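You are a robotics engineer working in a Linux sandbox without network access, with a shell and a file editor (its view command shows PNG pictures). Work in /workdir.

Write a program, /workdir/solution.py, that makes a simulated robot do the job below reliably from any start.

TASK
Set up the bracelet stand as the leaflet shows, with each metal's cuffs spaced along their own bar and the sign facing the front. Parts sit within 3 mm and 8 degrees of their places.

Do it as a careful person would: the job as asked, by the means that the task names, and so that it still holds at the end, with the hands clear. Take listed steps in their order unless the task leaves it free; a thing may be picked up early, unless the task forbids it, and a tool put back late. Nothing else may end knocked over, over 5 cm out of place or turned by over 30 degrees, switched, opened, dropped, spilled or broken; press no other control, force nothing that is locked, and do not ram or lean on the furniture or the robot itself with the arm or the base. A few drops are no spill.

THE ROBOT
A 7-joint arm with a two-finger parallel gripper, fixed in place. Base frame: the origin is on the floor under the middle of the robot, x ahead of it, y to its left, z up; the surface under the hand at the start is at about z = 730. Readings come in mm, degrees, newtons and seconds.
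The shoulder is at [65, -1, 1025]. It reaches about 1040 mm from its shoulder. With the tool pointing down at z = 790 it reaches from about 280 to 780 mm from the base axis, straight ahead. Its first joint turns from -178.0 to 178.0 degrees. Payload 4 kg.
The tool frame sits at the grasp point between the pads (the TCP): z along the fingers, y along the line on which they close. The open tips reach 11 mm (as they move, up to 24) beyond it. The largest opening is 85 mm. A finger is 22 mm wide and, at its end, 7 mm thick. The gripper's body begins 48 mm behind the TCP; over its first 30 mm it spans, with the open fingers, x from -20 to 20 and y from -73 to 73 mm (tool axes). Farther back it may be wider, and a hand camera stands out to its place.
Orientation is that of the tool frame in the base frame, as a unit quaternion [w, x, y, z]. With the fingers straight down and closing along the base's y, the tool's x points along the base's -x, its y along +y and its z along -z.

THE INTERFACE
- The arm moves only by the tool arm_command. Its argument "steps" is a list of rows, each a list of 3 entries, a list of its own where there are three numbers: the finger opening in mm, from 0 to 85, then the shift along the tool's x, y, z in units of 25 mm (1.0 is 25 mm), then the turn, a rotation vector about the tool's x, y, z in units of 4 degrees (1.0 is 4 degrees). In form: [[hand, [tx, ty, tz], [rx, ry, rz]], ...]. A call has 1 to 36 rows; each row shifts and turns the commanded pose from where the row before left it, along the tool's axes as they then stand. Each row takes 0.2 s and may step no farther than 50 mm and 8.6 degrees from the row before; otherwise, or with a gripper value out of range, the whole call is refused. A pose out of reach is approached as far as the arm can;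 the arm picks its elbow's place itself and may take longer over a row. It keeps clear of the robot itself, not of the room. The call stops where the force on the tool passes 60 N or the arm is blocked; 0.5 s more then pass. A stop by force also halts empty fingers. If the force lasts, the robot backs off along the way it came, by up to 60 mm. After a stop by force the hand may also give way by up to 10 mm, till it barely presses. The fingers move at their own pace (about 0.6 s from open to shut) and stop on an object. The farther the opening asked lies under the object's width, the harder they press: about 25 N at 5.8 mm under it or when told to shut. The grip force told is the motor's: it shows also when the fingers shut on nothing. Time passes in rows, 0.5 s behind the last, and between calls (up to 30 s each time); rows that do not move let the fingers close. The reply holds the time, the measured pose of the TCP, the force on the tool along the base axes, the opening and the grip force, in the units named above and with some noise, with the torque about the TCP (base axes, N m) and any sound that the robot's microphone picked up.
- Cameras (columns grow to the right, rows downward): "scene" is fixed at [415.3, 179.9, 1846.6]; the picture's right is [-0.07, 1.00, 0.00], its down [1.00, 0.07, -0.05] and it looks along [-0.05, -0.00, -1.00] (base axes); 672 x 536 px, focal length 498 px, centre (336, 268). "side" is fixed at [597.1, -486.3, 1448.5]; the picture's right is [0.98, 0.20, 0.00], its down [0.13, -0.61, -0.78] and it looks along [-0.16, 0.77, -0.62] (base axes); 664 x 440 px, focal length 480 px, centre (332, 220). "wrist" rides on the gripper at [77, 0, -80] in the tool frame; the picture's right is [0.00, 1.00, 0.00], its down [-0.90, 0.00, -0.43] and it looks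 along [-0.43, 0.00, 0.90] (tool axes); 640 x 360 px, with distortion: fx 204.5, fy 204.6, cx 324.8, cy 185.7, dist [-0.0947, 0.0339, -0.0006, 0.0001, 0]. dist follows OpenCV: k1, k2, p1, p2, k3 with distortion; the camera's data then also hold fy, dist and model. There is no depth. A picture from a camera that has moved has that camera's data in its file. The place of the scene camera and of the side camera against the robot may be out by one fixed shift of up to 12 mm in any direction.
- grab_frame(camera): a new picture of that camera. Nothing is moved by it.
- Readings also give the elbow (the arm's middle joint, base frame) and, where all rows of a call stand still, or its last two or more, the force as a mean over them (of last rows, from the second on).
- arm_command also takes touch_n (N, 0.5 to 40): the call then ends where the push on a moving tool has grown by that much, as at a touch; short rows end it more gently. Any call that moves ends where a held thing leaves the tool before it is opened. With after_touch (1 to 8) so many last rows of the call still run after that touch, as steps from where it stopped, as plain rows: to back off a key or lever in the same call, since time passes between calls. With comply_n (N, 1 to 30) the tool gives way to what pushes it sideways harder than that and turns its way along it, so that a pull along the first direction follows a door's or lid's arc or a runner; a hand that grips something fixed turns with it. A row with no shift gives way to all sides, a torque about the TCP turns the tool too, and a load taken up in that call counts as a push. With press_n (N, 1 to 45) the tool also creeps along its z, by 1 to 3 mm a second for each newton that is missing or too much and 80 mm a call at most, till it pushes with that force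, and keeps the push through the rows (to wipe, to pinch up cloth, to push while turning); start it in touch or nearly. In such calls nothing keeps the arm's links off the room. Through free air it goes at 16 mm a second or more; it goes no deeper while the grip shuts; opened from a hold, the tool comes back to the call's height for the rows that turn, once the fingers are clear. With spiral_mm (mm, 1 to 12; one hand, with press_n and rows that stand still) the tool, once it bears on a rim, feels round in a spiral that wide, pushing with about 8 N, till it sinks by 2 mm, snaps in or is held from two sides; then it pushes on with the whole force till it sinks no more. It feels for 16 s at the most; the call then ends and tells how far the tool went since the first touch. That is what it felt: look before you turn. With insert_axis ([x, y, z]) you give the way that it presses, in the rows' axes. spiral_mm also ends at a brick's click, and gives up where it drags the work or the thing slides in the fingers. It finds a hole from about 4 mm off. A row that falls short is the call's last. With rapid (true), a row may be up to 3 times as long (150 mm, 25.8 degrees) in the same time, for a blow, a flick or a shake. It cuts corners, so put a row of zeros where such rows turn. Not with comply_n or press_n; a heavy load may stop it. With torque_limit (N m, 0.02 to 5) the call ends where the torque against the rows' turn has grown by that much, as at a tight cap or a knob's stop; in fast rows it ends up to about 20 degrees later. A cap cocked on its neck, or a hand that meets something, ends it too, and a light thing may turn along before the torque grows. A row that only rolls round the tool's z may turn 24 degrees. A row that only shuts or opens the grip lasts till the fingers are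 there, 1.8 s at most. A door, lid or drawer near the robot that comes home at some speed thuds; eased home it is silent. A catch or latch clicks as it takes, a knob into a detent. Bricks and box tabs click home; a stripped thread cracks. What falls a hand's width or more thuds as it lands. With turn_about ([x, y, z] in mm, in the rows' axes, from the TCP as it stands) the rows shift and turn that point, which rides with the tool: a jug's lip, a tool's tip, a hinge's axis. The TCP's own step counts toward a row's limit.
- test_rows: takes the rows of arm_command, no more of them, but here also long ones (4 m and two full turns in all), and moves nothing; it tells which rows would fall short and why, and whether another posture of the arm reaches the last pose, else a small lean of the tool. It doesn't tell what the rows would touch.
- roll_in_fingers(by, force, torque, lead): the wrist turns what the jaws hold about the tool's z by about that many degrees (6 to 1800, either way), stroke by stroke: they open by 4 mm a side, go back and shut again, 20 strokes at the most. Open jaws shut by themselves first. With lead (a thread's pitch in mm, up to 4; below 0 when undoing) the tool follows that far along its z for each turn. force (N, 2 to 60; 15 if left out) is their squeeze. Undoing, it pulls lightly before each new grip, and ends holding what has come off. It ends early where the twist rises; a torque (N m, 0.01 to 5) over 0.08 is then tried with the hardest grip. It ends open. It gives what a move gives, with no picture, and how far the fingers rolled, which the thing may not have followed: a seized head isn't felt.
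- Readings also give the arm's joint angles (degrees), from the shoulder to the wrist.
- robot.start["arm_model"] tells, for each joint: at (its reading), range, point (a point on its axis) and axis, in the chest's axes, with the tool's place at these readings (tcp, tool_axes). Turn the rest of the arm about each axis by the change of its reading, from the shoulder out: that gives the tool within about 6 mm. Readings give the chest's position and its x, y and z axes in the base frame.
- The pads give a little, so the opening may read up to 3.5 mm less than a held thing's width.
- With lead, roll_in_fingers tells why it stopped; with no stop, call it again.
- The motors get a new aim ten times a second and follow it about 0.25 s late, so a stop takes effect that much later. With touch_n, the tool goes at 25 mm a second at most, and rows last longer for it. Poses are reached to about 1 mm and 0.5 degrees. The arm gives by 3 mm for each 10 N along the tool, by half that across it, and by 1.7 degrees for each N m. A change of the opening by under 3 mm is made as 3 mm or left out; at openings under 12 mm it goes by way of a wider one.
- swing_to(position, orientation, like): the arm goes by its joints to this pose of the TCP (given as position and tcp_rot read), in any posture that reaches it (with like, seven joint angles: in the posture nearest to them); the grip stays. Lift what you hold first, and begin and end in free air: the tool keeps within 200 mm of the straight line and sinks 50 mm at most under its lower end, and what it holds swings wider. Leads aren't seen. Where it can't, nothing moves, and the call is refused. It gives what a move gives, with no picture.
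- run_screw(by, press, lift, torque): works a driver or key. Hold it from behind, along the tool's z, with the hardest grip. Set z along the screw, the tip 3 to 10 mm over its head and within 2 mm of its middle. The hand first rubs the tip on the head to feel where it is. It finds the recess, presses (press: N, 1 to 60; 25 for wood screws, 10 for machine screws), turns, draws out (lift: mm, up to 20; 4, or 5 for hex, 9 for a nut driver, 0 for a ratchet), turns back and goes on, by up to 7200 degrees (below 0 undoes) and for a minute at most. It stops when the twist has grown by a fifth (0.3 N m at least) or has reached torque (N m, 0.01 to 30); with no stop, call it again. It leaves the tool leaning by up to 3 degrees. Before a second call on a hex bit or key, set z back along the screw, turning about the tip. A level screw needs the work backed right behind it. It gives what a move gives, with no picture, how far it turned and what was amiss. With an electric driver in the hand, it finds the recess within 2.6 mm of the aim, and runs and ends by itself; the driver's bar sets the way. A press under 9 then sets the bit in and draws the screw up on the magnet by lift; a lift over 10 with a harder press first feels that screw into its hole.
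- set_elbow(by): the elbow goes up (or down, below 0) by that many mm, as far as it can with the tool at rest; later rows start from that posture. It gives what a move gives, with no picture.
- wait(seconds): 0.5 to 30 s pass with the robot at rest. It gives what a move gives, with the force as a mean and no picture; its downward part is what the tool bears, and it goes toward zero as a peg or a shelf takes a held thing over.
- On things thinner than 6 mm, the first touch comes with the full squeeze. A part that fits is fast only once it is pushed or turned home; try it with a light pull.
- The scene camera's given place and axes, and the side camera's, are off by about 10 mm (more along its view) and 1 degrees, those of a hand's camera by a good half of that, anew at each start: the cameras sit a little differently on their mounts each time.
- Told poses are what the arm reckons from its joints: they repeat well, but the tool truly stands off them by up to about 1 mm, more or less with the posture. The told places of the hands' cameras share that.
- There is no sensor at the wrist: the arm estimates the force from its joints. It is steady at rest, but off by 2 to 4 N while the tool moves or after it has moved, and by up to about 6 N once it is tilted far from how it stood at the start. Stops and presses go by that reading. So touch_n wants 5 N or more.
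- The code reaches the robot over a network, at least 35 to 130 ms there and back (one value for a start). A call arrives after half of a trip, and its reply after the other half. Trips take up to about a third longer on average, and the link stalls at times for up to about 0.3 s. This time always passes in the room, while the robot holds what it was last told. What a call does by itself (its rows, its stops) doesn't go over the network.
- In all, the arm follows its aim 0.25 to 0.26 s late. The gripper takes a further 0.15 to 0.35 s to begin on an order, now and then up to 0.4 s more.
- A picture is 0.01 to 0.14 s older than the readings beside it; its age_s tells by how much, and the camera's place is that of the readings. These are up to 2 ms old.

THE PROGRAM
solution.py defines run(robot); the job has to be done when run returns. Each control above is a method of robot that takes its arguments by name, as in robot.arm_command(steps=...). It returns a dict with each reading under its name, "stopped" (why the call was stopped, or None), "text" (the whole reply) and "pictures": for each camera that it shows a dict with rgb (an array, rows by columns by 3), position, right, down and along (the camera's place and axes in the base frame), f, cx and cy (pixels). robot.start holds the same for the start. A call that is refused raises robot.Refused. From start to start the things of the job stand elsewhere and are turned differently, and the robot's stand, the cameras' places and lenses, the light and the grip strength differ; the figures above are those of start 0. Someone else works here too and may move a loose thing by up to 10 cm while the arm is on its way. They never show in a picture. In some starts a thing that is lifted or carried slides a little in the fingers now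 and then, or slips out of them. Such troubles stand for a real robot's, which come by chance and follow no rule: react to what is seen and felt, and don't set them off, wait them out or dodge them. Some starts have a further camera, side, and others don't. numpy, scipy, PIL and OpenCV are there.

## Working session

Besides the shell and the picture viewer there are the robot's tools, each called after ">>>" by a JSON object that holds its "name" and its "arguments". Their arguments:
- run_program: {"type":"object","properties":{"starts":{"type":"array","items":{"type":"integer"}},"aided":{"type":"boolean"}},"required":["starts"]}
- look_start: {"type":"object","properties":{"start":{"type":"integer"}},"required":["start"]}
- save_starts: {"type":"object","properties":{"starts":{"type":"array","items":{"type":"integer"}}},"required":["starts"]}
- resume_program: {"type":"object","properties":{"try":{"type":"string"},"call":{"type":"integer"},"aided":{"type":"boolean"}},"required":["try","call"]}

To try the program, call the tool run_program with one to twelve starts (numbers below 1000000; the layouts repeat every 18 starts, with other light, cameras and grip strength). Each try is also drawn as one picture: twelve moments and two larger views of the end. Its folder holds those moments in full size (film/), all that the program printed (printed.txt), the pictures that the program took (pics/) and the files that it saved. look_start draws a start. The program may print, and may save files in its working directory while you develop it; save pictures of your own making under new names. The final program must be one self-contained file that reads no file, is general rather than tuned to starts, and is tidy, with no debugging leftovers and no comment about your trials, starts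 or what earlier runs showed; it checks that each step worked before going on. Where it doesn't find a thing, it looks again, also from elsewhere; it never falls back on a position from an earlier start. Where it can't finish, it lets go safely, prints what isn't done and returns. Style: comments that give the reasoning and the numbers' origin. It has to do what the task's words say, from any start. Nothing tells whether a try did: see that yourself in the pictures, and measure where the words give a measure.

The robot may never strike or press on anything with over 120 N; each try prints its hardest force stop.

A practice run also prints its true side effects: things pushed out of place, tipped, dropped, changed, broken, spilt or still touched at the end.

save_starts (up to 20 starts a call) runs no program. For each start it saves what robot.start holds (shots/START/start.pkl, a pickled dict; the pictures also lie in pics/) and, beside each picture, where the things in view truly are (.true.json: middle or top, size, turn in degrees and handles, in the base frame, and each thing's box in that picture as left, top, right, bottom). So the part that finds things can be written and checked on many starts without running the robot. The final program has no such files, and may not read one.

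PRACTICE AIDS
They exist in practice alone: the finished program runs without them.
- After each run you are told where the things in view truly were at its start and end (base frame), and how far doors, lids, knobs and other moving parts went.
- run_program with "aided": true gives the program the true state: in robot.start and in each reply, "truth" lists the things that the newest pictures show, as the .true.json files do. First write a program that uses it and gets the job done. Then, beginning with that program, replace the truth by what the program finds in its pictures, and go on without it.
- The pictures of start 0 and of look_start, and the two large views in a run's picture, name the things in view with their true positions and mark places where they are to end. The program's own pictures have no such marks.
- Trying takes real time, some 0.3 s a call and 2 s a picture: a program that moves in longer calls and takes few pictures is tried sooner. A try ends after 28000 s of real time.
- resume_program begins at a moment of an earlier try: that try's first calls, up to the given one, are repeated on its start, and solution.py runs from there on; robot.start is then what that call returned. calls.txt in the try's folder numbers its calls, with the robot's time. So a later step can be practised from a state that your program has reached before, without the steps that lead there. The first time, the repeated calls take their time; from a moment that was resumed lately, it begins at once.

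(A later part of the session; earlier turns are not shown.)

```bash
cd /workdir && cat src/c_vision.py; cat x_drop.py; cat dbg.py; cat cover.py
```

```text
# ---------------------------------------------------------------- vision

def told_pose(picture):
    axes = np.column_stack([picture["right"], picture["down"], picture["along"]])
    return pose(picture["position"], Rotation.from_matrix(axes).as_matrix())


def sample(image, pixels):
    """The image at pixels, an array (..., 2) of any shape."""
    flat = np.clip(pixels.reshape(-1, 2), -9, 9999).astype(np.float32)
    grid = np.resize(flat, (len(flat) // 1024 + 1, 1024, 2))
    values = cv2.remap(image, grid, None, cv2.INTER_LINEAR, borderMode=cv2.BORDER_REPLICATE)
    return values.reshape(-1, *image.shape[2:])[:len(flat)].reshape(pixels.shape[:-1] + image.shape[2:])


class View:
    """A picture with its camera's pose, and the fingers that stood in front of it."""

    def __init__(self, picture, camera, fingers=()):
        self.picture, self.camera, self.fingers = picture, camera, fingers
        self.image = cv2.GaussianBlur(picture["rgb"].astype(np.float32), (0, 0), 0.7)

    @property
    def eye(self):
        return self.camera[:3, 3]

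    def project(self, points):
        """Pixels of the points, and whether they lie in the picture."""
        c = self.picture
        local = (points - self.eye) @ self.camera[:3, :3]
        depth = np.maximum(local[..., 2], 1e-3)
        x, y = local[..., 0] / depth, local[..., 1] / depth
        k1, k2, p1, p2, k3 = c.get("dist", np.zeros(5))
        r = x * x + y * y
        scale = 1 + r * (k1 + r * (k2 + r * k3))
        column = c["cx"] + c["f"] * (x * scale + 2 * p1 * x * y + p2 * (r + 2 * x * x))
        row = c["cy"] + c.get("fy", c["f"]) * (y * scale + 2 * p2 * x * y + p1 * (r + 2 * y * y))
        rows, columns = self.image.shape[:2]
        inside = (depth > 15) & (r < 3) & (column > 4) & (column < columns - 5)
        return np.stack([column, row], -1), inside & (row > 4) & (row < rows - 5)

    def unhidden(self, points, solids, grow=-0.5):
        """Which points are in plain sight. Solids shrink a little so as not to hide their own edges."""
        free = self.project(points)[1]
        rays = unit(points - self.eye)
        for group, by in ((self.fingers, grow + 1.5), (solids, grow)):
            for solid in group:
                middle = solid.T[:3, 3] - self.eye
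                aside = middle @ middle - np.maximum(rays @ middle, 0) ** 2
                test = free & (aside < (solid.radius + 2 * max(by, 0)) ** 2)
                if test.any():
                    free[test] = ~solid.hides(points[test], self.eye, by)
        return free

    def outline(self, shape, T):
        return moved_edges(T, shape.outline(apply(inverse(T), self.eye)))

    def across(self, rows):
        """Pixels of edge rows, and the directions along and across the edges in the picture."""
        pixels = self.project(rows[:, :3])[0]
        along = unit(self.project(rows[:, :3] + 0.2 * rows[:, 3:6])[0] - pixels)
        return pixels, along, along[:, ::-1] * (1, -1)

    def match(self, rows, reach):
        """Seeks the colour step within reach pixels across each edge point.

        Returns whether one was found, how many pixels off it lies, and by how many pixels the
        point moves towards it for a mm along u, v and z.
        """
        pixels, along, normal = self.across(rows)
        steps = np.arange(-reach - 1, reach + 1.01, 0.25)
        line = pixels[:, None] + steps[:, None] * normal[:, None]
        profile = sum(sample(self.image, line + k * along[:, None]) for k in (-1, 0, 1)) / 3
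        slope, steps = profile[:, 4:] - profile[:, :-4], steps[2:-2]
        strength = np.linalg.norm(slope, axis=2) * (rows[:, 13:] * slope[..., 0] >= 0)
        inner = strength[:, 2:-2]
        peaks = inner * (inner >= strength[:, 1:-3]) * (inner >= strength[:, 3:-1])
        best = (peaks * np.exp(-0.5 * (steps[2:-2] / reach) ** 2)).argmax(axis=1)
        each = np.arange(len(rows))
        a, b, c = (strength[each, best + k] for k in (0, 2, 4))
        offset = steps[best + 2] + 0.5 * np.clip(0.5 * (a - c) / np.minimum(a - 2 * b + c, -1e-6), -1, 1)
        gain = np.stack([((self.project(rows[:, :3] + 0.1 * axis)[0] - pixels) * normal).sum(axis=1)
                         for axis in (X, Y, Z)], axis=1) / 0.1
        return peaks[each, best] > 5, offset, gain   # grain alone makes steps of up to about 4

    def explain(self, solids):
        """Works out the edges that are left on the table when all that is known is blanked out.

        Each pixel of field holds the edge's direction as cos and sin of twice its angle, scaled
        down where the edge is faint, and whether the pixel counts.
        """
        c, (height, width) = self.picture, self.image.shape[:2]
        lens = np.array([[c["f"], 0, c["cx"]], [0, c.get("fy", c["f"]), c["cy"]], [0, 0, 1]])
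        grid = np.dstack(np.meshgrid(np.arange(0.5, width, 2), np.arange(0.5, height, 2)))
        rays = cv2.undistortPoints(grid.reshape(-1, 1, 2), lens, c.get("dist"))[:, 0]
        rays = np.c_[rays, np.ones(len(rays))] @ self.camera[:3, :3].T
        ends = self.eye + rays * (self.eye[2] - TABLE_Z) / np.maximum(-rays[:, 2:], 0.05)
        rim = over(TABLE, ends[:, 0], ends[:, 1], 5) & ~over(TABLE, ends[:, 0], ends[:, 1], -3)
        counts = self.unhidden(ends, solids, 1.5) & ~rim
        counts = cv2.resize(counts.reshape(grid.shape[:2]).astype(np.uint8), (width, height),
                            interpolation=cv2.INTER_NEAREST)
        counts = cv2.erode(counts, np.ones((3, 3)))
        r, g, b = np.moveaxis(self.image + 4, 2, 0)
        cloth = cv2.morphologyEx(np.uint8((b > 1.15 * g) & (b > 1.4 * r)), cv2.MORPH_CLOSE, np.ones((9, 9)))
        counts[cv2.dilate(cv2.erode(cloth, np.ones((3, 3))), np.ones((9, 9))) > 0] = 0
        rows = FIXTURES.edges[self.project(FIXTURES.edges[:, :3])[1]]
        lines = [self.project(rows[:, :3] + by * rows[:, 3:6])[0] for by in (-5, 5)]
        cv2.polylines(counts, list(np.stack(lines, 1).round().astype(np.int32)), False, 0, 3)
        fine, coarse = ([cv2.Sobel(image, cv2.CV_32F, *order, scale=1 / 8) for order in ((1, 0), (0, 1))]
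                        for image in (self.image, cv2.GaussianBlur(self.image, (0, 0), 2.5)))
        energy, soft = (np.square(slopes).sum(axis=(0, 3)) for slopes in (fine, coarse))
        sharp = np.clip(1.6 * (1 - np.sqrt(soft / (energy + 1e-3))), 0, 1)   # shadows have soft edges
        dx, dy = fine
        field = np.dstack([(dx * dx - dy * dy).sum(axis=2), 2 * (dx * dy).sum(axis=2)])
        field *= (sharp / (energy + 40))[..., None]
        self.field = np.dstack([field * counts[..., None], counts])

    def agreement(self, rows):
        """The summed agreement of the edges with the field, and how many of their points count."""
        pixels, _, normal = self.across(rows)
        doubled = np.c_[normal[:, 0] ** 2 - normal[:, 1] ** 2, 2 * normal[:, 0] * normal[:, 1]]
        field = sample(self.field, pixels)
        return np.array([(field[:, :2] * doubled).sum(), field[:, 2].sum()])

    def evidence(self, points, field):
        """Which points the field shows, and for those the six numbers that, multiplied with
        products(d, d), give the agreement of an edge that runs along d through the point."""
        pixels, shown = self.project(points)
        field = sample(field, pixels[shown])
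        shown[shown] = field[:, 2] > 0.3
        field = field[field[:, 2] > 0.3]
        ray = unit(points[shown] - self.eye)
        x = unit(np.cross(self.camera[:3, 1], ray))
        y = np.cross(ray, x)
        form = field[:, :1] * (products(y, y) - products(x, x)) - 2 * field[:, 1:2] * products(x, y)
        return shown, form


def products(a, b):
    """The six entries of the symmetric product of vectors, scaled so that dot products hold."""
    i, j = [0, 1, 2, 0, 0, 1], [0, 1, 2, 1, 2, 2]
    return (a[:, i] * b[:, j] + a[:, j] * b[:, i]) / np.sqrt([4, 4, 4, 2, 2, 2])


def twist_gain(points, gain, T):
    """Pixels per mm and per degree, for shifts along and turns about the axes of T."""
    lever = np.cross(points - T[:3, 3], gain)
    return np.c_[gain @ T[:3, :3], np.radians(lever @ T[:3, :3])]


def robust_step(gains, offsets, sigma, so_far, reach):
    """The step that best explains the offsets; sigma is how far each unknown may be from zero.

    Stray matches are weighted down. Errors along one edge are much alike, so a point counts as if
    it were good to one pixel only.
    """
    prior = 1 / np.square(sigma)
    step = np.zeros(len(prior))
    for scale in np.geomspace(reach, max(0.4, reach / 5), 6):
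        weighted = gains.T / (1 + ((offsets - gains @ step) / scale) ** 2)
        step = np.linalg.solve(weighted @ gains + np.diag(prior), weighted @ offsets - prior * so_far)
    return step


def fit(shape, T, views, solids, sigma, axes=np.eye(4), reaches=None):
    """Moves the shape from T onto the edges in the views.

    sigma tells how far it may be off along and about axes (given in the shape's frame). Returns the
    pose, the share of its visible edge points that lie on edges, and their number.
    """
    start = T @ axes
    if reaches is None:                              # pixels: close up, a mm makes about two
        reaches = [reach for reach in (6, 4, 2.5, 1.5) if reach <= 4 * max(sigma[:3])]
    for reach in (*reaches, None):
        in_the_way = solids + [s.moved(T) for s in shape.solids]
        gains, offsets, seen = [np.zeros((0, 6))], [np.zeros(0)], 0
        for view in views:
            rows = view.outline(shape, T)
            rows = rows[view.unhidden(rows[:, :3], in_the_way)]
            if len(rows):
                found, offset, gain = view.match(rows, reach or 2.5)
                gains.append(twist_gain(rows[found, :3], gain[found], T @ axes))
                offsets.append(offset[found])
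                seen += len(rows)
        gains, offsets = np.vstack(gains), np.concatenate(offsets)
        if reach:
            step = robust_step(gains, offsets, sigma, to_twist(inverse(start) @ T @ axes), reach)
            T = T @ axes @ from_twist(step) @ inverse(axes)
    return T, np.sum(np.abs(offsets) < 1) / max(seen, 1), seen


def likeness(shape, T, views, solids):
    """How well the leftover edges in the views show the shape at T; 1 at best."""
    in_the_way = solids + [s.moved(T) for s in shape.solids]
    sums = np.array([0.0, 50])                       # keeps scraps of an outline from winning
    for view in views:
        rows = view.outline(shape, T)
        rows = rows[view.unhidden(rows[:, :3], in_the_way)]
        if len(rows):
            sums += view.agreement(rows)
    return sums[0] / sums[1]


def nearest(views, point, count):
    showing = [view for view in views if view.unhidden(point[None], [])[0]]
    return sorted(showing, key=lambda view: np.linalg.norm(view.eye - point))[:count]


def orientations(axis, leans, step, spins, stances):
    """Turns that point the axis all round, step degrees apart, at each of the leans.

    A thing that lies about flat may have any of the spins; a steeper one rests in one of its stances.
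    """
    turns = []
    for lean in leans:
        count = max(1, round(360 * np.sin(np.radians(lean)) / step))
        turns += [turn(Z, 360 * k / count) @ turn(Y, lean) @ turn(Z, spin) @ turn(np.cross(axis, Z), 90)
                  for k in range(count) for spin in (stances if 20 < lean < 160 else spins)]
    return turns


def scan(shape, turns, views, solids, low, high, spacing, keep):
    """The poses, with the shape's middle between low and high, that the leftover edges vote for.

    The edges of all views are gathered in a grid over the table, once for each of 32 directions.
    They meet in the same cells only where they truly are, so sliding the turned shape through the
    grid finds it at any height. Cells deep in the solids vote against it.
    """
    directions = np.array([heading(137.5 * k, np.degrees(np.arcsin((k + 0.5) / 32))) for k in range(32)])
    turned = []
    for R in turns:                                  # 120 of the edge points that show from above
        rows = np.vstack([shape.outline(300 * heading(a, 62) @ R[:3, :3]) for a in range(0, 360, 72)])
        rows = rows[np.linspace(0, len(rows) - 1, 120).astype(int)]
        turned.append(moved_edges(R @ pose(-shape.middle), rows))
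    cells = np.round([edges[:, :3] / spacing for edges in turned]).astype(int)
    first = cells.min(axis=(0, 1))
    size = np.ceil(np.subtract(high, low) / spacing).astype(int) + 1
    whole = size + cells.max(axis=(0, 1)) - first
    blurs = [0.25 * spacing * view.picture["f"] / np.linalg.norm(view.eye - np.clip(view.eye, low, high))
             for view in views]                      # in pixels, so that no edge falls between cells
    fields = [cv2.GaussianBlur(view.field, (0, 0), blur) for view, blur in zip(views, blurs)]
    grid = np.full((len(directions), *whole[::-1]), -50, np.int16)
    for layer in range(whole[2]):
        points = low + spacing * (first + np.indices((1, *whole[1::-1])).reshape(3, -1).T[:, ::-1] + layer * Z)
        if points[0, 2] > TABLE_Z - spacing:
            forms, counts = np.zeros((len(points), 6)), np.ones((len(points), 1))
            for view, field in zip(views, fields):
                shown, form = view.evidence(points, field)
                forms[shown] += form
                counts[shown] += 1
            votes = 100 * products(directions, directions) @ (forms / counts).T
            votes[:, depth_in(points, solids) > 4.5] = -50
            grid[:, layer] = votes.reshape(-1, *whole[1::-1])
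    size = size[::-1]
    best, which = np.full(size, -30000, np.int16), np.zeros(size, int)
    for k, (edges, corners) in enumerate(zip(turned, (cells - first)[..., ::-1])):
        votes = np.zeros(size, np.int16)
        for direction, corner in zip(np.abs(edges[:, 3:6] @ directions.T).argmax(axis=1), corners):
            votes += grid[(direction, *map(slice, corner, corner + size))]
        which[votes > best] = k
        best = np.maximum(best, votes)
    chosen, around = [], int(max(10, shape.radius / 8) / spacing)
    for _ in range(keep):
        cell = np.unravel_index(best.argmax(), size)
        chosen.append(pose(low + spacing * np.array(cell[::-1])) @ turns[which[cell]] @ pose(-shape.middle))
        best[tuple(slice(max(c - around, 0), c + around + 1) for c in cell)] = -30000
    return chosen


def find_mat(pictures):
    """The stand's frame to some mm, from the green mat as seen in the pictures, or None."""
    size = 4.0                                       # mm a pixel of the plan view
    x, y = np.meshgrid(*[np.arange(-1200, 1200, size)] * 2)
    plan = np.dstack([x, y, np.full_like(x, TABLE_HEIGHT + MAT_Z - TABLE_Z)])
    green = np.zeros(x.shape, np.float32)
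    for picture in pictures:
        view = View(picture, told_pose(picture))
        pixels, inside = view.project(plan)
        r, g, b = np.moveaxis(sample(view.image, pixels) + 4, 2, 0)
        green += inside & (g > 1.14 * r) & (b > 0.72 * g) & (b < 1.3 * g)
    green = np.minimum(green, 1)
    a, b = np.meshgrid(*[np.arange(-135, 136) * size] * 2)

    def best_at(yaw):
        c, s = heading(yaw)[:2]
        u, v = a * c + b * s, b * c - a * s
        bare = over(MAT, u, v) & ~over(BOARD, u, v)
        pattern = np.where(bare, 1, -1.0 * over(MAT, u, v, 25)).astype(np.float32) / np.float32(bare.sum())
        _, score, _, (column, row) = cv2.minMaxLoc(cv2.matchTemplate(green, pattern, cv2.TM_CCORR))
        return score, yaw, x[row + 135, column + 135], y[row + 135, column + 135]

    rough = max(best_at(yaw) for yaw in range(0, 360, 4))[1]
    score, yaw, x0, y0 = max(best_at(rough + d) for d in np.arange(-3, 3.1, 0.5))
    # Parts and the arm cover some of the mat, so well under all of it shows green.
    return shift(x0, y0, TABLE_HEIGHT - TABLE_Z) @ turn(Z, yaw) if score > 0.3 else None


# practice only: lets chosen parts fall
ODDS=dict(Side=0.0,Bar=0.35,Cuff=0.0,Post=1,Ring=0.0,Sign=1); LATE=0.0; TOSS=1
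_move,_fetch=Bench.move,fetch
class D: rng=None; plan=None; done=set()
def fetch(bench,part,move):
    if D.rng is None: D.rng=np.random.default_rng(int(bench.robot.start['pictures']['wrist']['rgb'].sum())+SEED)
    D.plan=None
    if id(part) not in D.done and D.rng.random()<ODDS[type(part).__name__]:
        D.plan=['z',D.rng.uniform(25,125),0] if D.rng.random()>LATE else ['s',D.rng.uniform(150,500),0]
        if D.plan[0]=='z' and D.rng.random()<TOSS: D.plan=['t',50,0]
    D.done.add(id(part)); _fetch(bench,part,move)
def move(self,path,step,touch=None):
    if self.held and D.plan:
        fine=along_path([self.tool]+list(path),3); last=self.tool
        for k,T in enumerate(fine):
            D.plan[2]+=apart(last,T)[0]; last=T
            if D.plan[2]>D.plan[1]:
                plan,D.plan=D.plan,None
                _move(self,fine[:k+1],step,touch)
                if plan[0]=='t':
                    p=self.held; s=D.rng.choice([-1,1])
                    if isinstance(p,Bar): G=shift(-D.rng.uniform(22,30)*(1 if self.tool[0,3]>-250 else -1),0,-20)@self.tool
                    elif isinstance(p,Sign): G=shift(0,D.rng.uniform(20,50),0)@self.tool@turn(X,s*20)
                    else: G=self.tool@turn(heading(D.rng.uniform(0,360)),35)
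                    _move(self,[G],12)
                log('DROP',self.held.name,plan[0],round(plan[1]),(self.tool@self.in_hand)[:3,3])
                self.arm.set_fingers(min(self.grip.width+(5 if plan[0]!='t' else 16),85)); self.arm.send([self.arm.tool]*2); self.arm.opening=0.
                return _move(self,[up(0.5)@self.tool]*4,step)
    return _move(self,path,step,touch)
Bench.move=move
SEED=1
# ======== practice only
import pickle, time as _time, traceback, copy, os
class Recorder:
    def __init__(s, robot, replay=()):
        s.robot, s.log, s.replay = robot, [], list(replay)
        s.start = robot.start
        if s.replay: s.start = s.replay.pop(0)[2]
        s.log.append(('start', {}, s.start)); s.t0=_time.time()
    def __getattr__(s, name):
        if name == 'Refused': return s.robot.Refused
        def call(**k):
            r = s.replay.pop(0)[2] if s.replay else getattr(s.robot, name)(**k)
            s.log.append((name, k, r))
            return r
        return call
    def save(s):
        out=[]
        for n,k,r in s.log:
            r=dict(r)
            if r.get('pictures'):
                r['pictures']={c:dict(p,rgb=cv2.imencode('.png',p['rgb'])[1]) for c,p in r['pictures'].items()}
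            out.append((n,k,r))
        pickle.dump(out,open('log.pkl','wb'))
def load_log(f):
    log=pickle.load(open(f,'rb'))
    for n,k,r in log:
        for p in (r.get('pictures') or {}).values(): p['rgb']=cv2.imdecode(p['rgb'],1)
    return log
np.set_printoptions(precision=2,suppress=True,linewidth=200)
from drops import *
import glob
def advance(b,spare,g,note):
    for p in spare:
        if isinstance(p,Cuff) and p.off(g)[0]<15 and choose_move(b,p,p.T,g,[up(2.5)@p.T]): note.append('nudge'); p.T=g; return True
        m=plan(b,p,g)
        if m: p.T=m.place; p.begun=True; note.append(f'{m.room:.1f}'); return True
    for p in spare:
        for by in slides(b,p):
            if choose_shove(b,p,by): p.T=pose(by)@p.T; note.append('shove%d'%np.linalg.norm(by)); return True
    return False
GROUPS=[(0,2),(2,5),(5,8),(8,11),(11,14),(14,15),(15,16),(16,17),(17,18)]
def test(c):
    b,parts,goals=load(c); _,kit,_=scene(c['layout']); k=c['k']; out=[]; t=time.time(); parts[k].begun=True
    for a,z in GROUPS:
        step=Step(parts[a:z],goals[a:z])
        odd=[p for p in step.parts if not any(p.is_at(g) for g in step.places) and not any(apart(p.T,x.T)[0]<3 and apart(p.T,x.T)[1]<9 for x in kit)]
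        if odd:
            note=[]; tw=[to_twist(p.T).round().astype(int).tolist() for p in odd]; ok=True
            for n in range(12):
                if not empty_places(step): break
                spare=sorted([p for p in step.parts if not any(p.is_at(g) for g in step.places)],key=lambda p: not p.begun)
                if not advance(b,spare,empty_places(step)[0],note): break
            out.append(f"{'FAIL ' if empty_places(step) else ''}{odd[0].name} {tw} {' '.join(note)}")
        for p,g in zip(step.parts,step.places): p.T=g
    print(c['n'],'L',c['layout'],'late' if c['late'] else '',' | '.join(out),f'{time.time()-t:.0f}s',flush=True)
def cases():
    return {c['n']:c for f in glob.glob('v/drops*.pkl') for c in pickle.load(open(f,'rb'))}
if __name__=='__main__':
    C=cases()
    for a in sys.argv[1:]:
        for n in (range(*map(int,a.split(':'))) if ':' in a else [int(a)]):
            if n in C and min(T[2,3] for T in C[n]['Ts'])>-100: test(C[n])
```

```bash
cd /workdir && cat off.py ed.py lg.py t43.py; sed -n 1,200p drops.py
```

```text
from core import *
exec(open('/workdir/dbg.py').read())
from mont import mont
import glob,time,sys
def kit():
    sides=[Side('s',shift(*p,-4.5)) for p in SIDE_HOLDERS]
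    bars=[Bar('b',shift(u,60,-6)@turn(Z,90)) for u in (-167,-222,-277)]
    cuffs=[Cuff('c',shift(u,v,17)) for v in RACK_V for u in RACK_PLACES]
    return sides+bars+cuffs+[Sign('sign',shift(*SIGN_HOLDER,-18)),Thing('leaflet',LEAFLET,shift(50,230,TABLE_Z))]
def surveyed(i):
    f=sorted(glob.glob(f'/workdir/runs/0[01][90]_start{i}/log.pkl'))[-1]
    log=load_log(f)
    class R: start=log[0][2]
    b=Bench(R); b.things=kit(); pics=[r['pictures']['wrist'] for n,k,r in log if n=='grab_frame']
    b.frame=b.surveyed_frame=find_mat(pics[:1]); b.calibrate(pics)
    return b,pics
def overlay(view,items,solids=(),sc=2,crop=None):
    im=cv2.resize(view.picture['rgb'][...,::-1],None,fx=sc,fy=sc,interpolation=cv2.INTER_CUBIC); allp=[]
    for shape,T in items:
        rows=view.outline(shape,T); rows=rows[view.unhidden(rows[:,:3],list(solids)+[s.moved(T) for s in shape.solids])]
        for x,y in (view.project(rows[:,:3])[0]+0.5)*sc-0.5:
            im[int(round(y)),int(round(x))]=(255,0,255)
    if crop is not None:
        c=((view.project(np.array(crop[0],float)[None])[0][0]+0.5)*sc).astype(int); h=crop[1]*sc
        im=cv2.getRectSubPix(im,(2*h,2*h),(float(c[0]),float(c[1])))
    return im
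def restore(run):
    """bench with frame and mount of a run, and its log"""
    log_=load_log(f'/workdir/runs/{run}/log.pkl')
    class R: start=log_[0][2]
    b=Bench(R); b.things=kit()
    l=[x for x in open(f'/workdir/runs/{run}/log.txt') if 'survey' in x][0].split('[')
    F,M=[from_twist(np.array([float(x) for x in s.split(']')[0].split()])) for s in l[2:4]]
    b.frame=b.surveyed_frame=F; b.mount_error=M
    def at(k):
        for n,a,r in log_[:k+1][::-1]:
            if 'gripper_width' in r: b.arm.note(r); break
        class Rb:
            def grab_frame(camera): return log_[k][2]
        b.robot=Rb
        return b.look()
    return b,log_,at
def resurvey(run):
    """bench as after the kit's refit in the survey of that run, its log, at, and the survey's views"""
    b,lg,at=restore(run)
    k=int([x for x in open(f'/workdir/runs/{run}/log.txt') if 'survey' in x][0][1:].split(']')[0])
    views=[b.view(r['pictures']['wrist']) for n,a,r in lg[:k+1] if n=='grab_frame' and 'wrist' in r['pictures']]
    find_leaflet(b,b.things[-1],views)
    for p in b.things[:-1]: p.T=refit(b,p,nearest(views,p.T[:3,3],4),p.T,p.play)[0]
    return b,lg,at,views
def looks(lg,at,a,z): return [at(k) for k in range(a,z+1) if lg[k][0]=='grab_frame']
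def sub(p,*pairs):
    p='/workdir/src/'+p; s=open(p).read()
    for a,b in pairs:
        if isinstance(a,tuple):
            i=s.index(a[0]); j=s.index(a[1],i) if a[1] else len(s); s=s[:i]+b+s[j:]
        else:
            assert a in s,(p,a); s=s.replace(a,b)
    open(p,'w').write(s)
import sys,re,glob
# short digest of a run's logs
pat=sys.argv[2] if len(sys.argv)>2 else 'TROUBLE|stock|still at|visit fails|confirm|search|seat [1-9]|recheck|kit '
for f in sorted(glob.glob(f'/workdir/runs/{sys.argv[1]}*/log.txt')):
    print('==',f.split('/')[-2])
    for l in open(f):
        if re.search(pat,l): print(re.sub(r'(\d)\.0\b',r'\1',re.sub(r' +',' ',l.rstrip().replace('np.float64','')))[:170])
from cover import *
C=cases()
for n in map(int,sys.argv[1:]):
    c=C[n]; b,parts,goals=load(c); k=c['k']; p,g=parts[k],goals[k]; P=Planner(b,p); w=P.way_out(p.T)
    print('case',n,'L',c['layout'],k,to_twist(p.T),'way out',w is not None)
    for gr in p.grips(p.T):
        tool=p.T@gr.T
        if lean_of_hand(tool)<57 and w:
            way=[on@gr.T for on in w[::-1]]+[backed(tool,by) for by in (p.overlook,20,0)]
            print(f'w{gr.width:.0f} l{lean_of_hand(tool):.0f} {"P" if b.posture(tool) is None else ""}{P.hand_room(way[:-1],gr.opening):.1f}/{P.room_for(gr,way):.1f}/{P.end_of(gr,g)[0]:.1f}',end=' | ')
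    print()
    S=P.open_places(p.lies); print(' stops',[(T[:2,3].round().tolist(),int(P.move(T,g,P.way_out(T)) is not None),int(P.move(p.T,T,w) is not None)) for T in S])
"""own physics model of the kit: where do dropped parts come to rest?"""
from t6 import *
import mujoco
def q(T):
    x,y,z,w=Rotation.from_matrix(T[:3,:3]).as_quat(); return f'pos="{T[0,3]/1e3} {T[1,3]/1e3} {T[2,3]/1e3}" quat="{w} {x} {y} {z}"'
def geom(s,extra=''):
    h=s.half/1e3
    return f'<geom type="cylinder" size="{h[0]} {h[2]}" {q(s.T)} {extra}/>' if s.is_round else f'<geom type="box" size="{h[0]} {h[1]} {h[2]}" {q(s.T)} {extra}/>'
def simulate(b,free,part,vel,spin):
    static=[s for t in b.things if t not in free for s in t.solids()]+FIXTURES.solids+SURROUNDINGS[:2]
    xml='<mujoco><option timestep="0.0005"/><default><geom friction="0.6 0.005 0.0003" condim="6" solref="0.004 1"/></default><worldbody>'+''.join(geom(s) for s in static)
    for p in free:
        d=8000 if isinstance(p,(Cuff,Ring)) else 700
        xml+=f'<body {q(p.T)}><freejoint/>'+''.join(geom(s,f'density="{d}"') for s in p.shape.solids)+'</body>'
    m=mujoco.MjModel.from_xml_string(xml+'</worldbody></mujoco>'); d=mujoco.MjData(m)
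    k=free.index(part); d.qvel[6*k:6*k+3]=vel/1e3; d.qvel[6*k+3:6*k+6]=part.T[:3,:3].T@spin
    mujoco.mj_step(m,d,6000)
    for k,p in enumerate(free):
        x=d.qpos[7*k:7*k+7]; T=pose(x[:3]*1e3,Rotation.from_quat(x[[4,5,6,3]]).as_matrix())
        if p is part or apart(T,p.T)[0]>3 or apart(T,p.T)[1]>8: p.T=T
def case(n):
    rng=np.random.default_rng(n); i=int(rng.integers(18)); b,parts,goals=scene(i)
    k=[rng.integers(2),2+rng.integers(3),5+rng.integers(9),5+rng.integers(9),14,15+rng.integers(2),17][n%7]
    cf=parts[5:14]; order=rng.permutation(9); Ts=[c.T for c in cf]
    for c,j in zip(cf,order): c.T=Ts[j]
    for p,g in zip(parts[:k],goals): p.T=g
    p=parts[k]; m=plan(b,p,goals[k]); late=rng.random()<0.3
    b.arm.tool=b.frame@m.way_out[-1]@m.grip.T; b.held=p; b.in_hand=inverse(m.grip.T); b.load=apply(b.in_hand,p.shape.skin); b.arm.reading=dict(b.arm.reading,gripper_width=m.grip.width)
    T0=p.T; route=b.route(p.way_in(m.place,0)[0]@m.grip.T,0); b.held=None
    path=along_path([T0]+m.way_out+[T@b.in_hand for T in route],3)
    s=np.cumsum([0]+[apart(a,c)[0] for a,c in zip(path,path[1:])])
    j=min(np.searchsorted(s,rng.uniform(125,s[-1]) if late else rng.uniform(25,125)),len(path)-2)
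    p.T=path[j]; vel=unit(path[j+1][:3,3]-path[j][:3,3])*rng.uniform(0,150)
    free=[x for x in parts if x is p or not isinstance(x,(Side,Sign,Post,Ring)) or (isinstance(x,(Post,Ring)) and parts.index(x)>k)]
    simulate(b,free,p,vel+rng.normal(0,40,3),rng.normal(0,3 if k<2 else 2,3))
    return dict(n=n,layout=i,k=int(k),late=bool(late),Ts=[x.T for x in parts])
def load(c):
    b,parts,goals=scene(c['layout'])
    for p,T in zip(parts,c['Ts']): p.T=T
    return b,parts,goals
if __name__=='__main__':
    out=[]
    for n in range(int(sys.argv[1]),int(sys.argv[2])):
        t=time.time()
        try: c=case(n)
        except Exception as e: print(n,'ERR',repr(e)); continue
        out.append(c); print(n,c['layout'],c['k'],c['late'],to_twist(c['Ts'][c['k']]),round(time.time()-t,1),flush=True)
        pickle.dump(out,open(f'v/drops{sys.argv[1]}.pkl','wb'))
```

```bash
cd /workdir && cp -r src src_v6 && cat t2.py | head -40; cat t6.py | head -50; grep -l "seat [1-9]" runs/01[0-9]*/log.txt | head -20; grep -h "seat [1-9]" runs/01[5-9]*/log.txt | cut -c1-110 | head -20; ls v/*.pkl
```

```text
from core import *
import pickle,time,sys
from m4 import frame
class R: pass
def bench(i):
    r=R(); r.start=pickle.load(open(f'shots/{i}/start.pkl','rb')); b=Bench(r)
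    o,yaw,T,M=frame(i); b.frame=b.surveyed_frame=shift(*o,757)@turn(Z,yaw); return b
def best(b,part,poses,obst):
    out=[]
    for g in part.grips():
        row=[]
        for t in part.twins:
            Ts=[P@t@g for P in poses]
            if Ts[0][2,2]>-0.6: continue
            if any(b.posture(T) is None for T in Ts): continue
            row.append(b.room([up(0)@T for T in Ts],part.opening,obst,spacing=4))
        out.append(round(max(row),1) if row else None)
    return out
if __name__=='__main__':
  for i in map(int,sys.argv[1:]):
    b=bench(i); print('layout',i)
    sides=[Side('s',shift(*p,-4.5)) for p in SIDE_HOLDERS]
    bars=[Bar('b',shift(u,60,-6)@turn(Z,90)) for u in (-167,-222,-277)]
    cuffs=[Cuff('c',shift(u,v,17)) for v in RACK_V for u in RACK_PLACES]
    sign=Sign('sign',shift(*SIGN_HOLDER,-18)); post=Post('p',shift(200,200,-14)); ring=Ring('r',shift(0,-150,-23))
    b.things=sides+bars+cuffs+[sign,post,ring]
    goals=[shift(100,0,0),shift(-100,0,0)]+[shift(0,v,z+6) for v,z in NOTCHES]+[shift(u,v,z+6-15.2) for v,z in NOTCHES[::-1] for u in CUFF_PLACES]+[shift(*HOLE,0),shift(*HOLE,14),shift(0,SIGN_V,-12)]
    for p,g in zip(sides+bars+cuffs+[post,ring,sign],goals):
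        t=time.time(); ob=b.obstacles([p])
        print(p.name,p.T[:3,3],'pick',best(b,p,[p.T,up(p.overlook)@p.T],ob)[:14],'place',best(b,p,p.way_in(g,0),ob)[:14],round(time.time()-t,1)); p.T=g

def plan(b,p,g): return Planner(b,p).plan(g)
def slides(b,p): return Planner(b,p).slides()
def choose_shove(b,p,by): return Planner(b,p).push(by)
def choose_move(b,p,T,g,w=None): P=Planner(b,p); return P.move(T,g,w or P.way_out(T))
from t2 import *
np.set_printoptions(precision=1,suppress=True)
def scene(i):
    b=bench(i)
    L,PT,c=pickle.load(open(f'v/s{i}.pkl','rb'))
    sides=[Side('s',shift(*p,-4.5)) for p in SIDE_HOLDERS]
    bars=[Bar('b',shift(u,60,-6)@turn(Z,90)) for u in (-167,-222,-277)]
    cf=[Cuff('c',T) for T in Cuff.racks]
    cuffs=[cf[k] for k in (1,5,6, 2,3,7, 0,4,8)]
    sign=Sign('sign',shift(*SIGN_HOLDER,-18)); post=Post('p',PT); rings=[Ring('r',T) for T,_ in c[:2]]
    parts=sides+bars+cuffs+[post]+rings+[sign]
    b.things=parts+[Thing('l',LEAFLET,L)]
    goals=[shift(100,0,0),shift(-100,0,0)]+[shift(0,v,z+6) for v,z in NOTCHES]+[shift(u,v,z+6-15.2) for v,z in NOTCHES[::-1] for u in CUFF_PLACES]+[shift(*HOLE,0),shift(*HOLE,14),shift(*HOLE,22),shift(0,SIGN_V,-12)]
    return b,parts,goals
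if __name__=='__main__':
  for i in map(int,sys.argv[1:]):
    t0=time.time(); b,parts,goals=scene(i); out=[]
    for p,g in zip(parts,goals):
        m=plan(b,p,g)
        if m is None: out.append(f'{p.name}:NONE'); p.T=g; continue
        out.append(f'{p.name}:{m.room:.1f}/{lean_of_hand(p.T@m.grip.T):.0f}'+('*' if apart(m.place,g)[0]>1 else '')+('' if m.grip.width in (9,24,13,16.6,22,6) else 'W')); p.T=g
    print(i,' '.join(out),round(time.time()-t0),flush=True)
runs/011_start7/log.txt
runs/013_start10/log.txt
runs/014_start22/log.txt
runs/015_start32/log.txt
runs/015_start33/log.txt
runs/016_start45/log.txt
runs/017_start45/log.txt
runs/018_start0/log.txt
runs/018_start1/log.txt
runs/018_start5/log.txt
[317]   seat 1 True [-0.5   0.85 11.03] [-0.2, -0.5, 1.1] [38.8, 33.5, 14.3, 113.5, -14.6, 34.8, -80.4]
[322]   seat 2 True [-0.22 -0.14 10.61] [-1.7, -1.8, 0.8] [39.8, 33.7, 15.7, 113.5, -15.8, 35.2, -87.5]
[327]   seat 3 False [ 1.02 -0.17 10.82] [-5.6, -5.5, 20.7] [38.7, 33.6, 13.8, 113.4, -13.0, 34.7, -77.9]
[332]   seat 4 False [ 0.95 -0.29  2.94] [-1.7, -3.3, 4.3] [42.0, 34.9, 18.6, 114.1, -18.7, 33.9, -88.4]
[80]   seat 1 False [-0.14  1.97  1.8 ] [0.9, 0.8, 6.0] [-0.2, 20.4, -1.9, 123.6, 1.4, 37.2, -2.7]
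[448]   seat 1 True [0.53 0.85 0.8 ] [-0.3, -0.5, 2.2] [29.8, 32.6, -11.3, 111.3, 10.4, 39.7, -2.6]
[73]   seat 1 False [-0.33  0.21  0.55] [-1.6, 0.6, 1.5] [24.7, 32.8, -1.8, 99.0, -2.9, 39.4, 20.8]
[70]   seat 1 False [-0.29  0.21  0.47] [0.1, -0.7, -1.2] [68.4, 49.1, 75.5, 108.3, 118.8, -65.5, -104.6]
[153]   seat 1 False [ 0.69 -3.76 38.23] [0.4, 0.7, -0.3] [72.1, 86.5, 121.3, 112.8, 110.0, -117.3, -175.4]
[160]   seat 2 False [ 4.44 -5.81 33.04] [1.7, -0.3, 1.2] [72.0, 87.3, 121.3, 113.5, 109.6, -117.4, -175.3]
[167]   seat 3 False [ 1.73 -7.36 32.92] [2.0, -1.2, 1.6] [71.7, 87.5, 121.6, 113.9, 109.5, -117.5, -175.1]
[174]   seat 4 False [ 5.5  -8.11 33.48] [2.1, -1.4, 1.2] [72.3, 87.1, 121.3, 114.1, 109.9, -116.9, -175.3]
[232]   seat 1 False [ 1.16 -3.62 39.9 ] [-0.4, -2.8, 1.5] [72.4, 93.9, 130.3, 115.0, 107.5, -117.3, -175.6]
[240]   seat 2 False [ 3.35 -5.31 42.65] [1.0, 0.7, 1.2] [72.6, 93.7, 130.8, 115.5, 107.9, -117.2, -175.3]
[248]   seat 3 False [ 1.54 -5.42 35.69] [-0.5, -3.0, -0.4] [72.2, 94.4, 130.0, 115.5, 107.2, -117.1, -175.8]
[256]   seat 4 False [ 4.7  -5.62 40.59] [0.0, -0.8, -0.5] [72.7, 93.7, 130.5, 115.6, 107.7, -117.0, -175.6]
[121]   seat 1 False [ 0.4  -0.02  2.26] [-0.7, 1.0, 3.6] [76.9, 58.4, 9.5, 71.2, 41.7, 82.7, 46.4]
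[431]   seat 1 True [ 0.53  1.26 43.71] [-1.9, 0.8, 1.4] [23.8, 24.1, -18.0, 116.8, 11.7, 35.5, -4.2]
[436]   seat 2 True [-0.19 -2.47 44.44] [-2.3, -0.5, 2.8] [23.1, 23.8, -18.4, 117.4, 11.2, 35.3, -3.5]
[443]   seat 3 True [ 0.47  3.69 55.79] [-1.6, 0.9, 1.4] [23.4, 23.2, -18.6, 115.1, 11.0, 38.6, -3.7]
v/drops0.pkl
v/drops140.pkl
v/s0.pkl
v/s1.pkl
v/s10.pkl
v/s11.pkl
v/s12.pkl
v/s13.pkl
v/s14.pkl
v/s15.pkl
v/s16.pkl
v/s17.pkl
v/s2.pkl
v/s3.pkl
v/s4.pkl
v/s5.pkl
v/s6.pkl
v/s7.pkl
v/s8.pkl
v/s9.pkl
```

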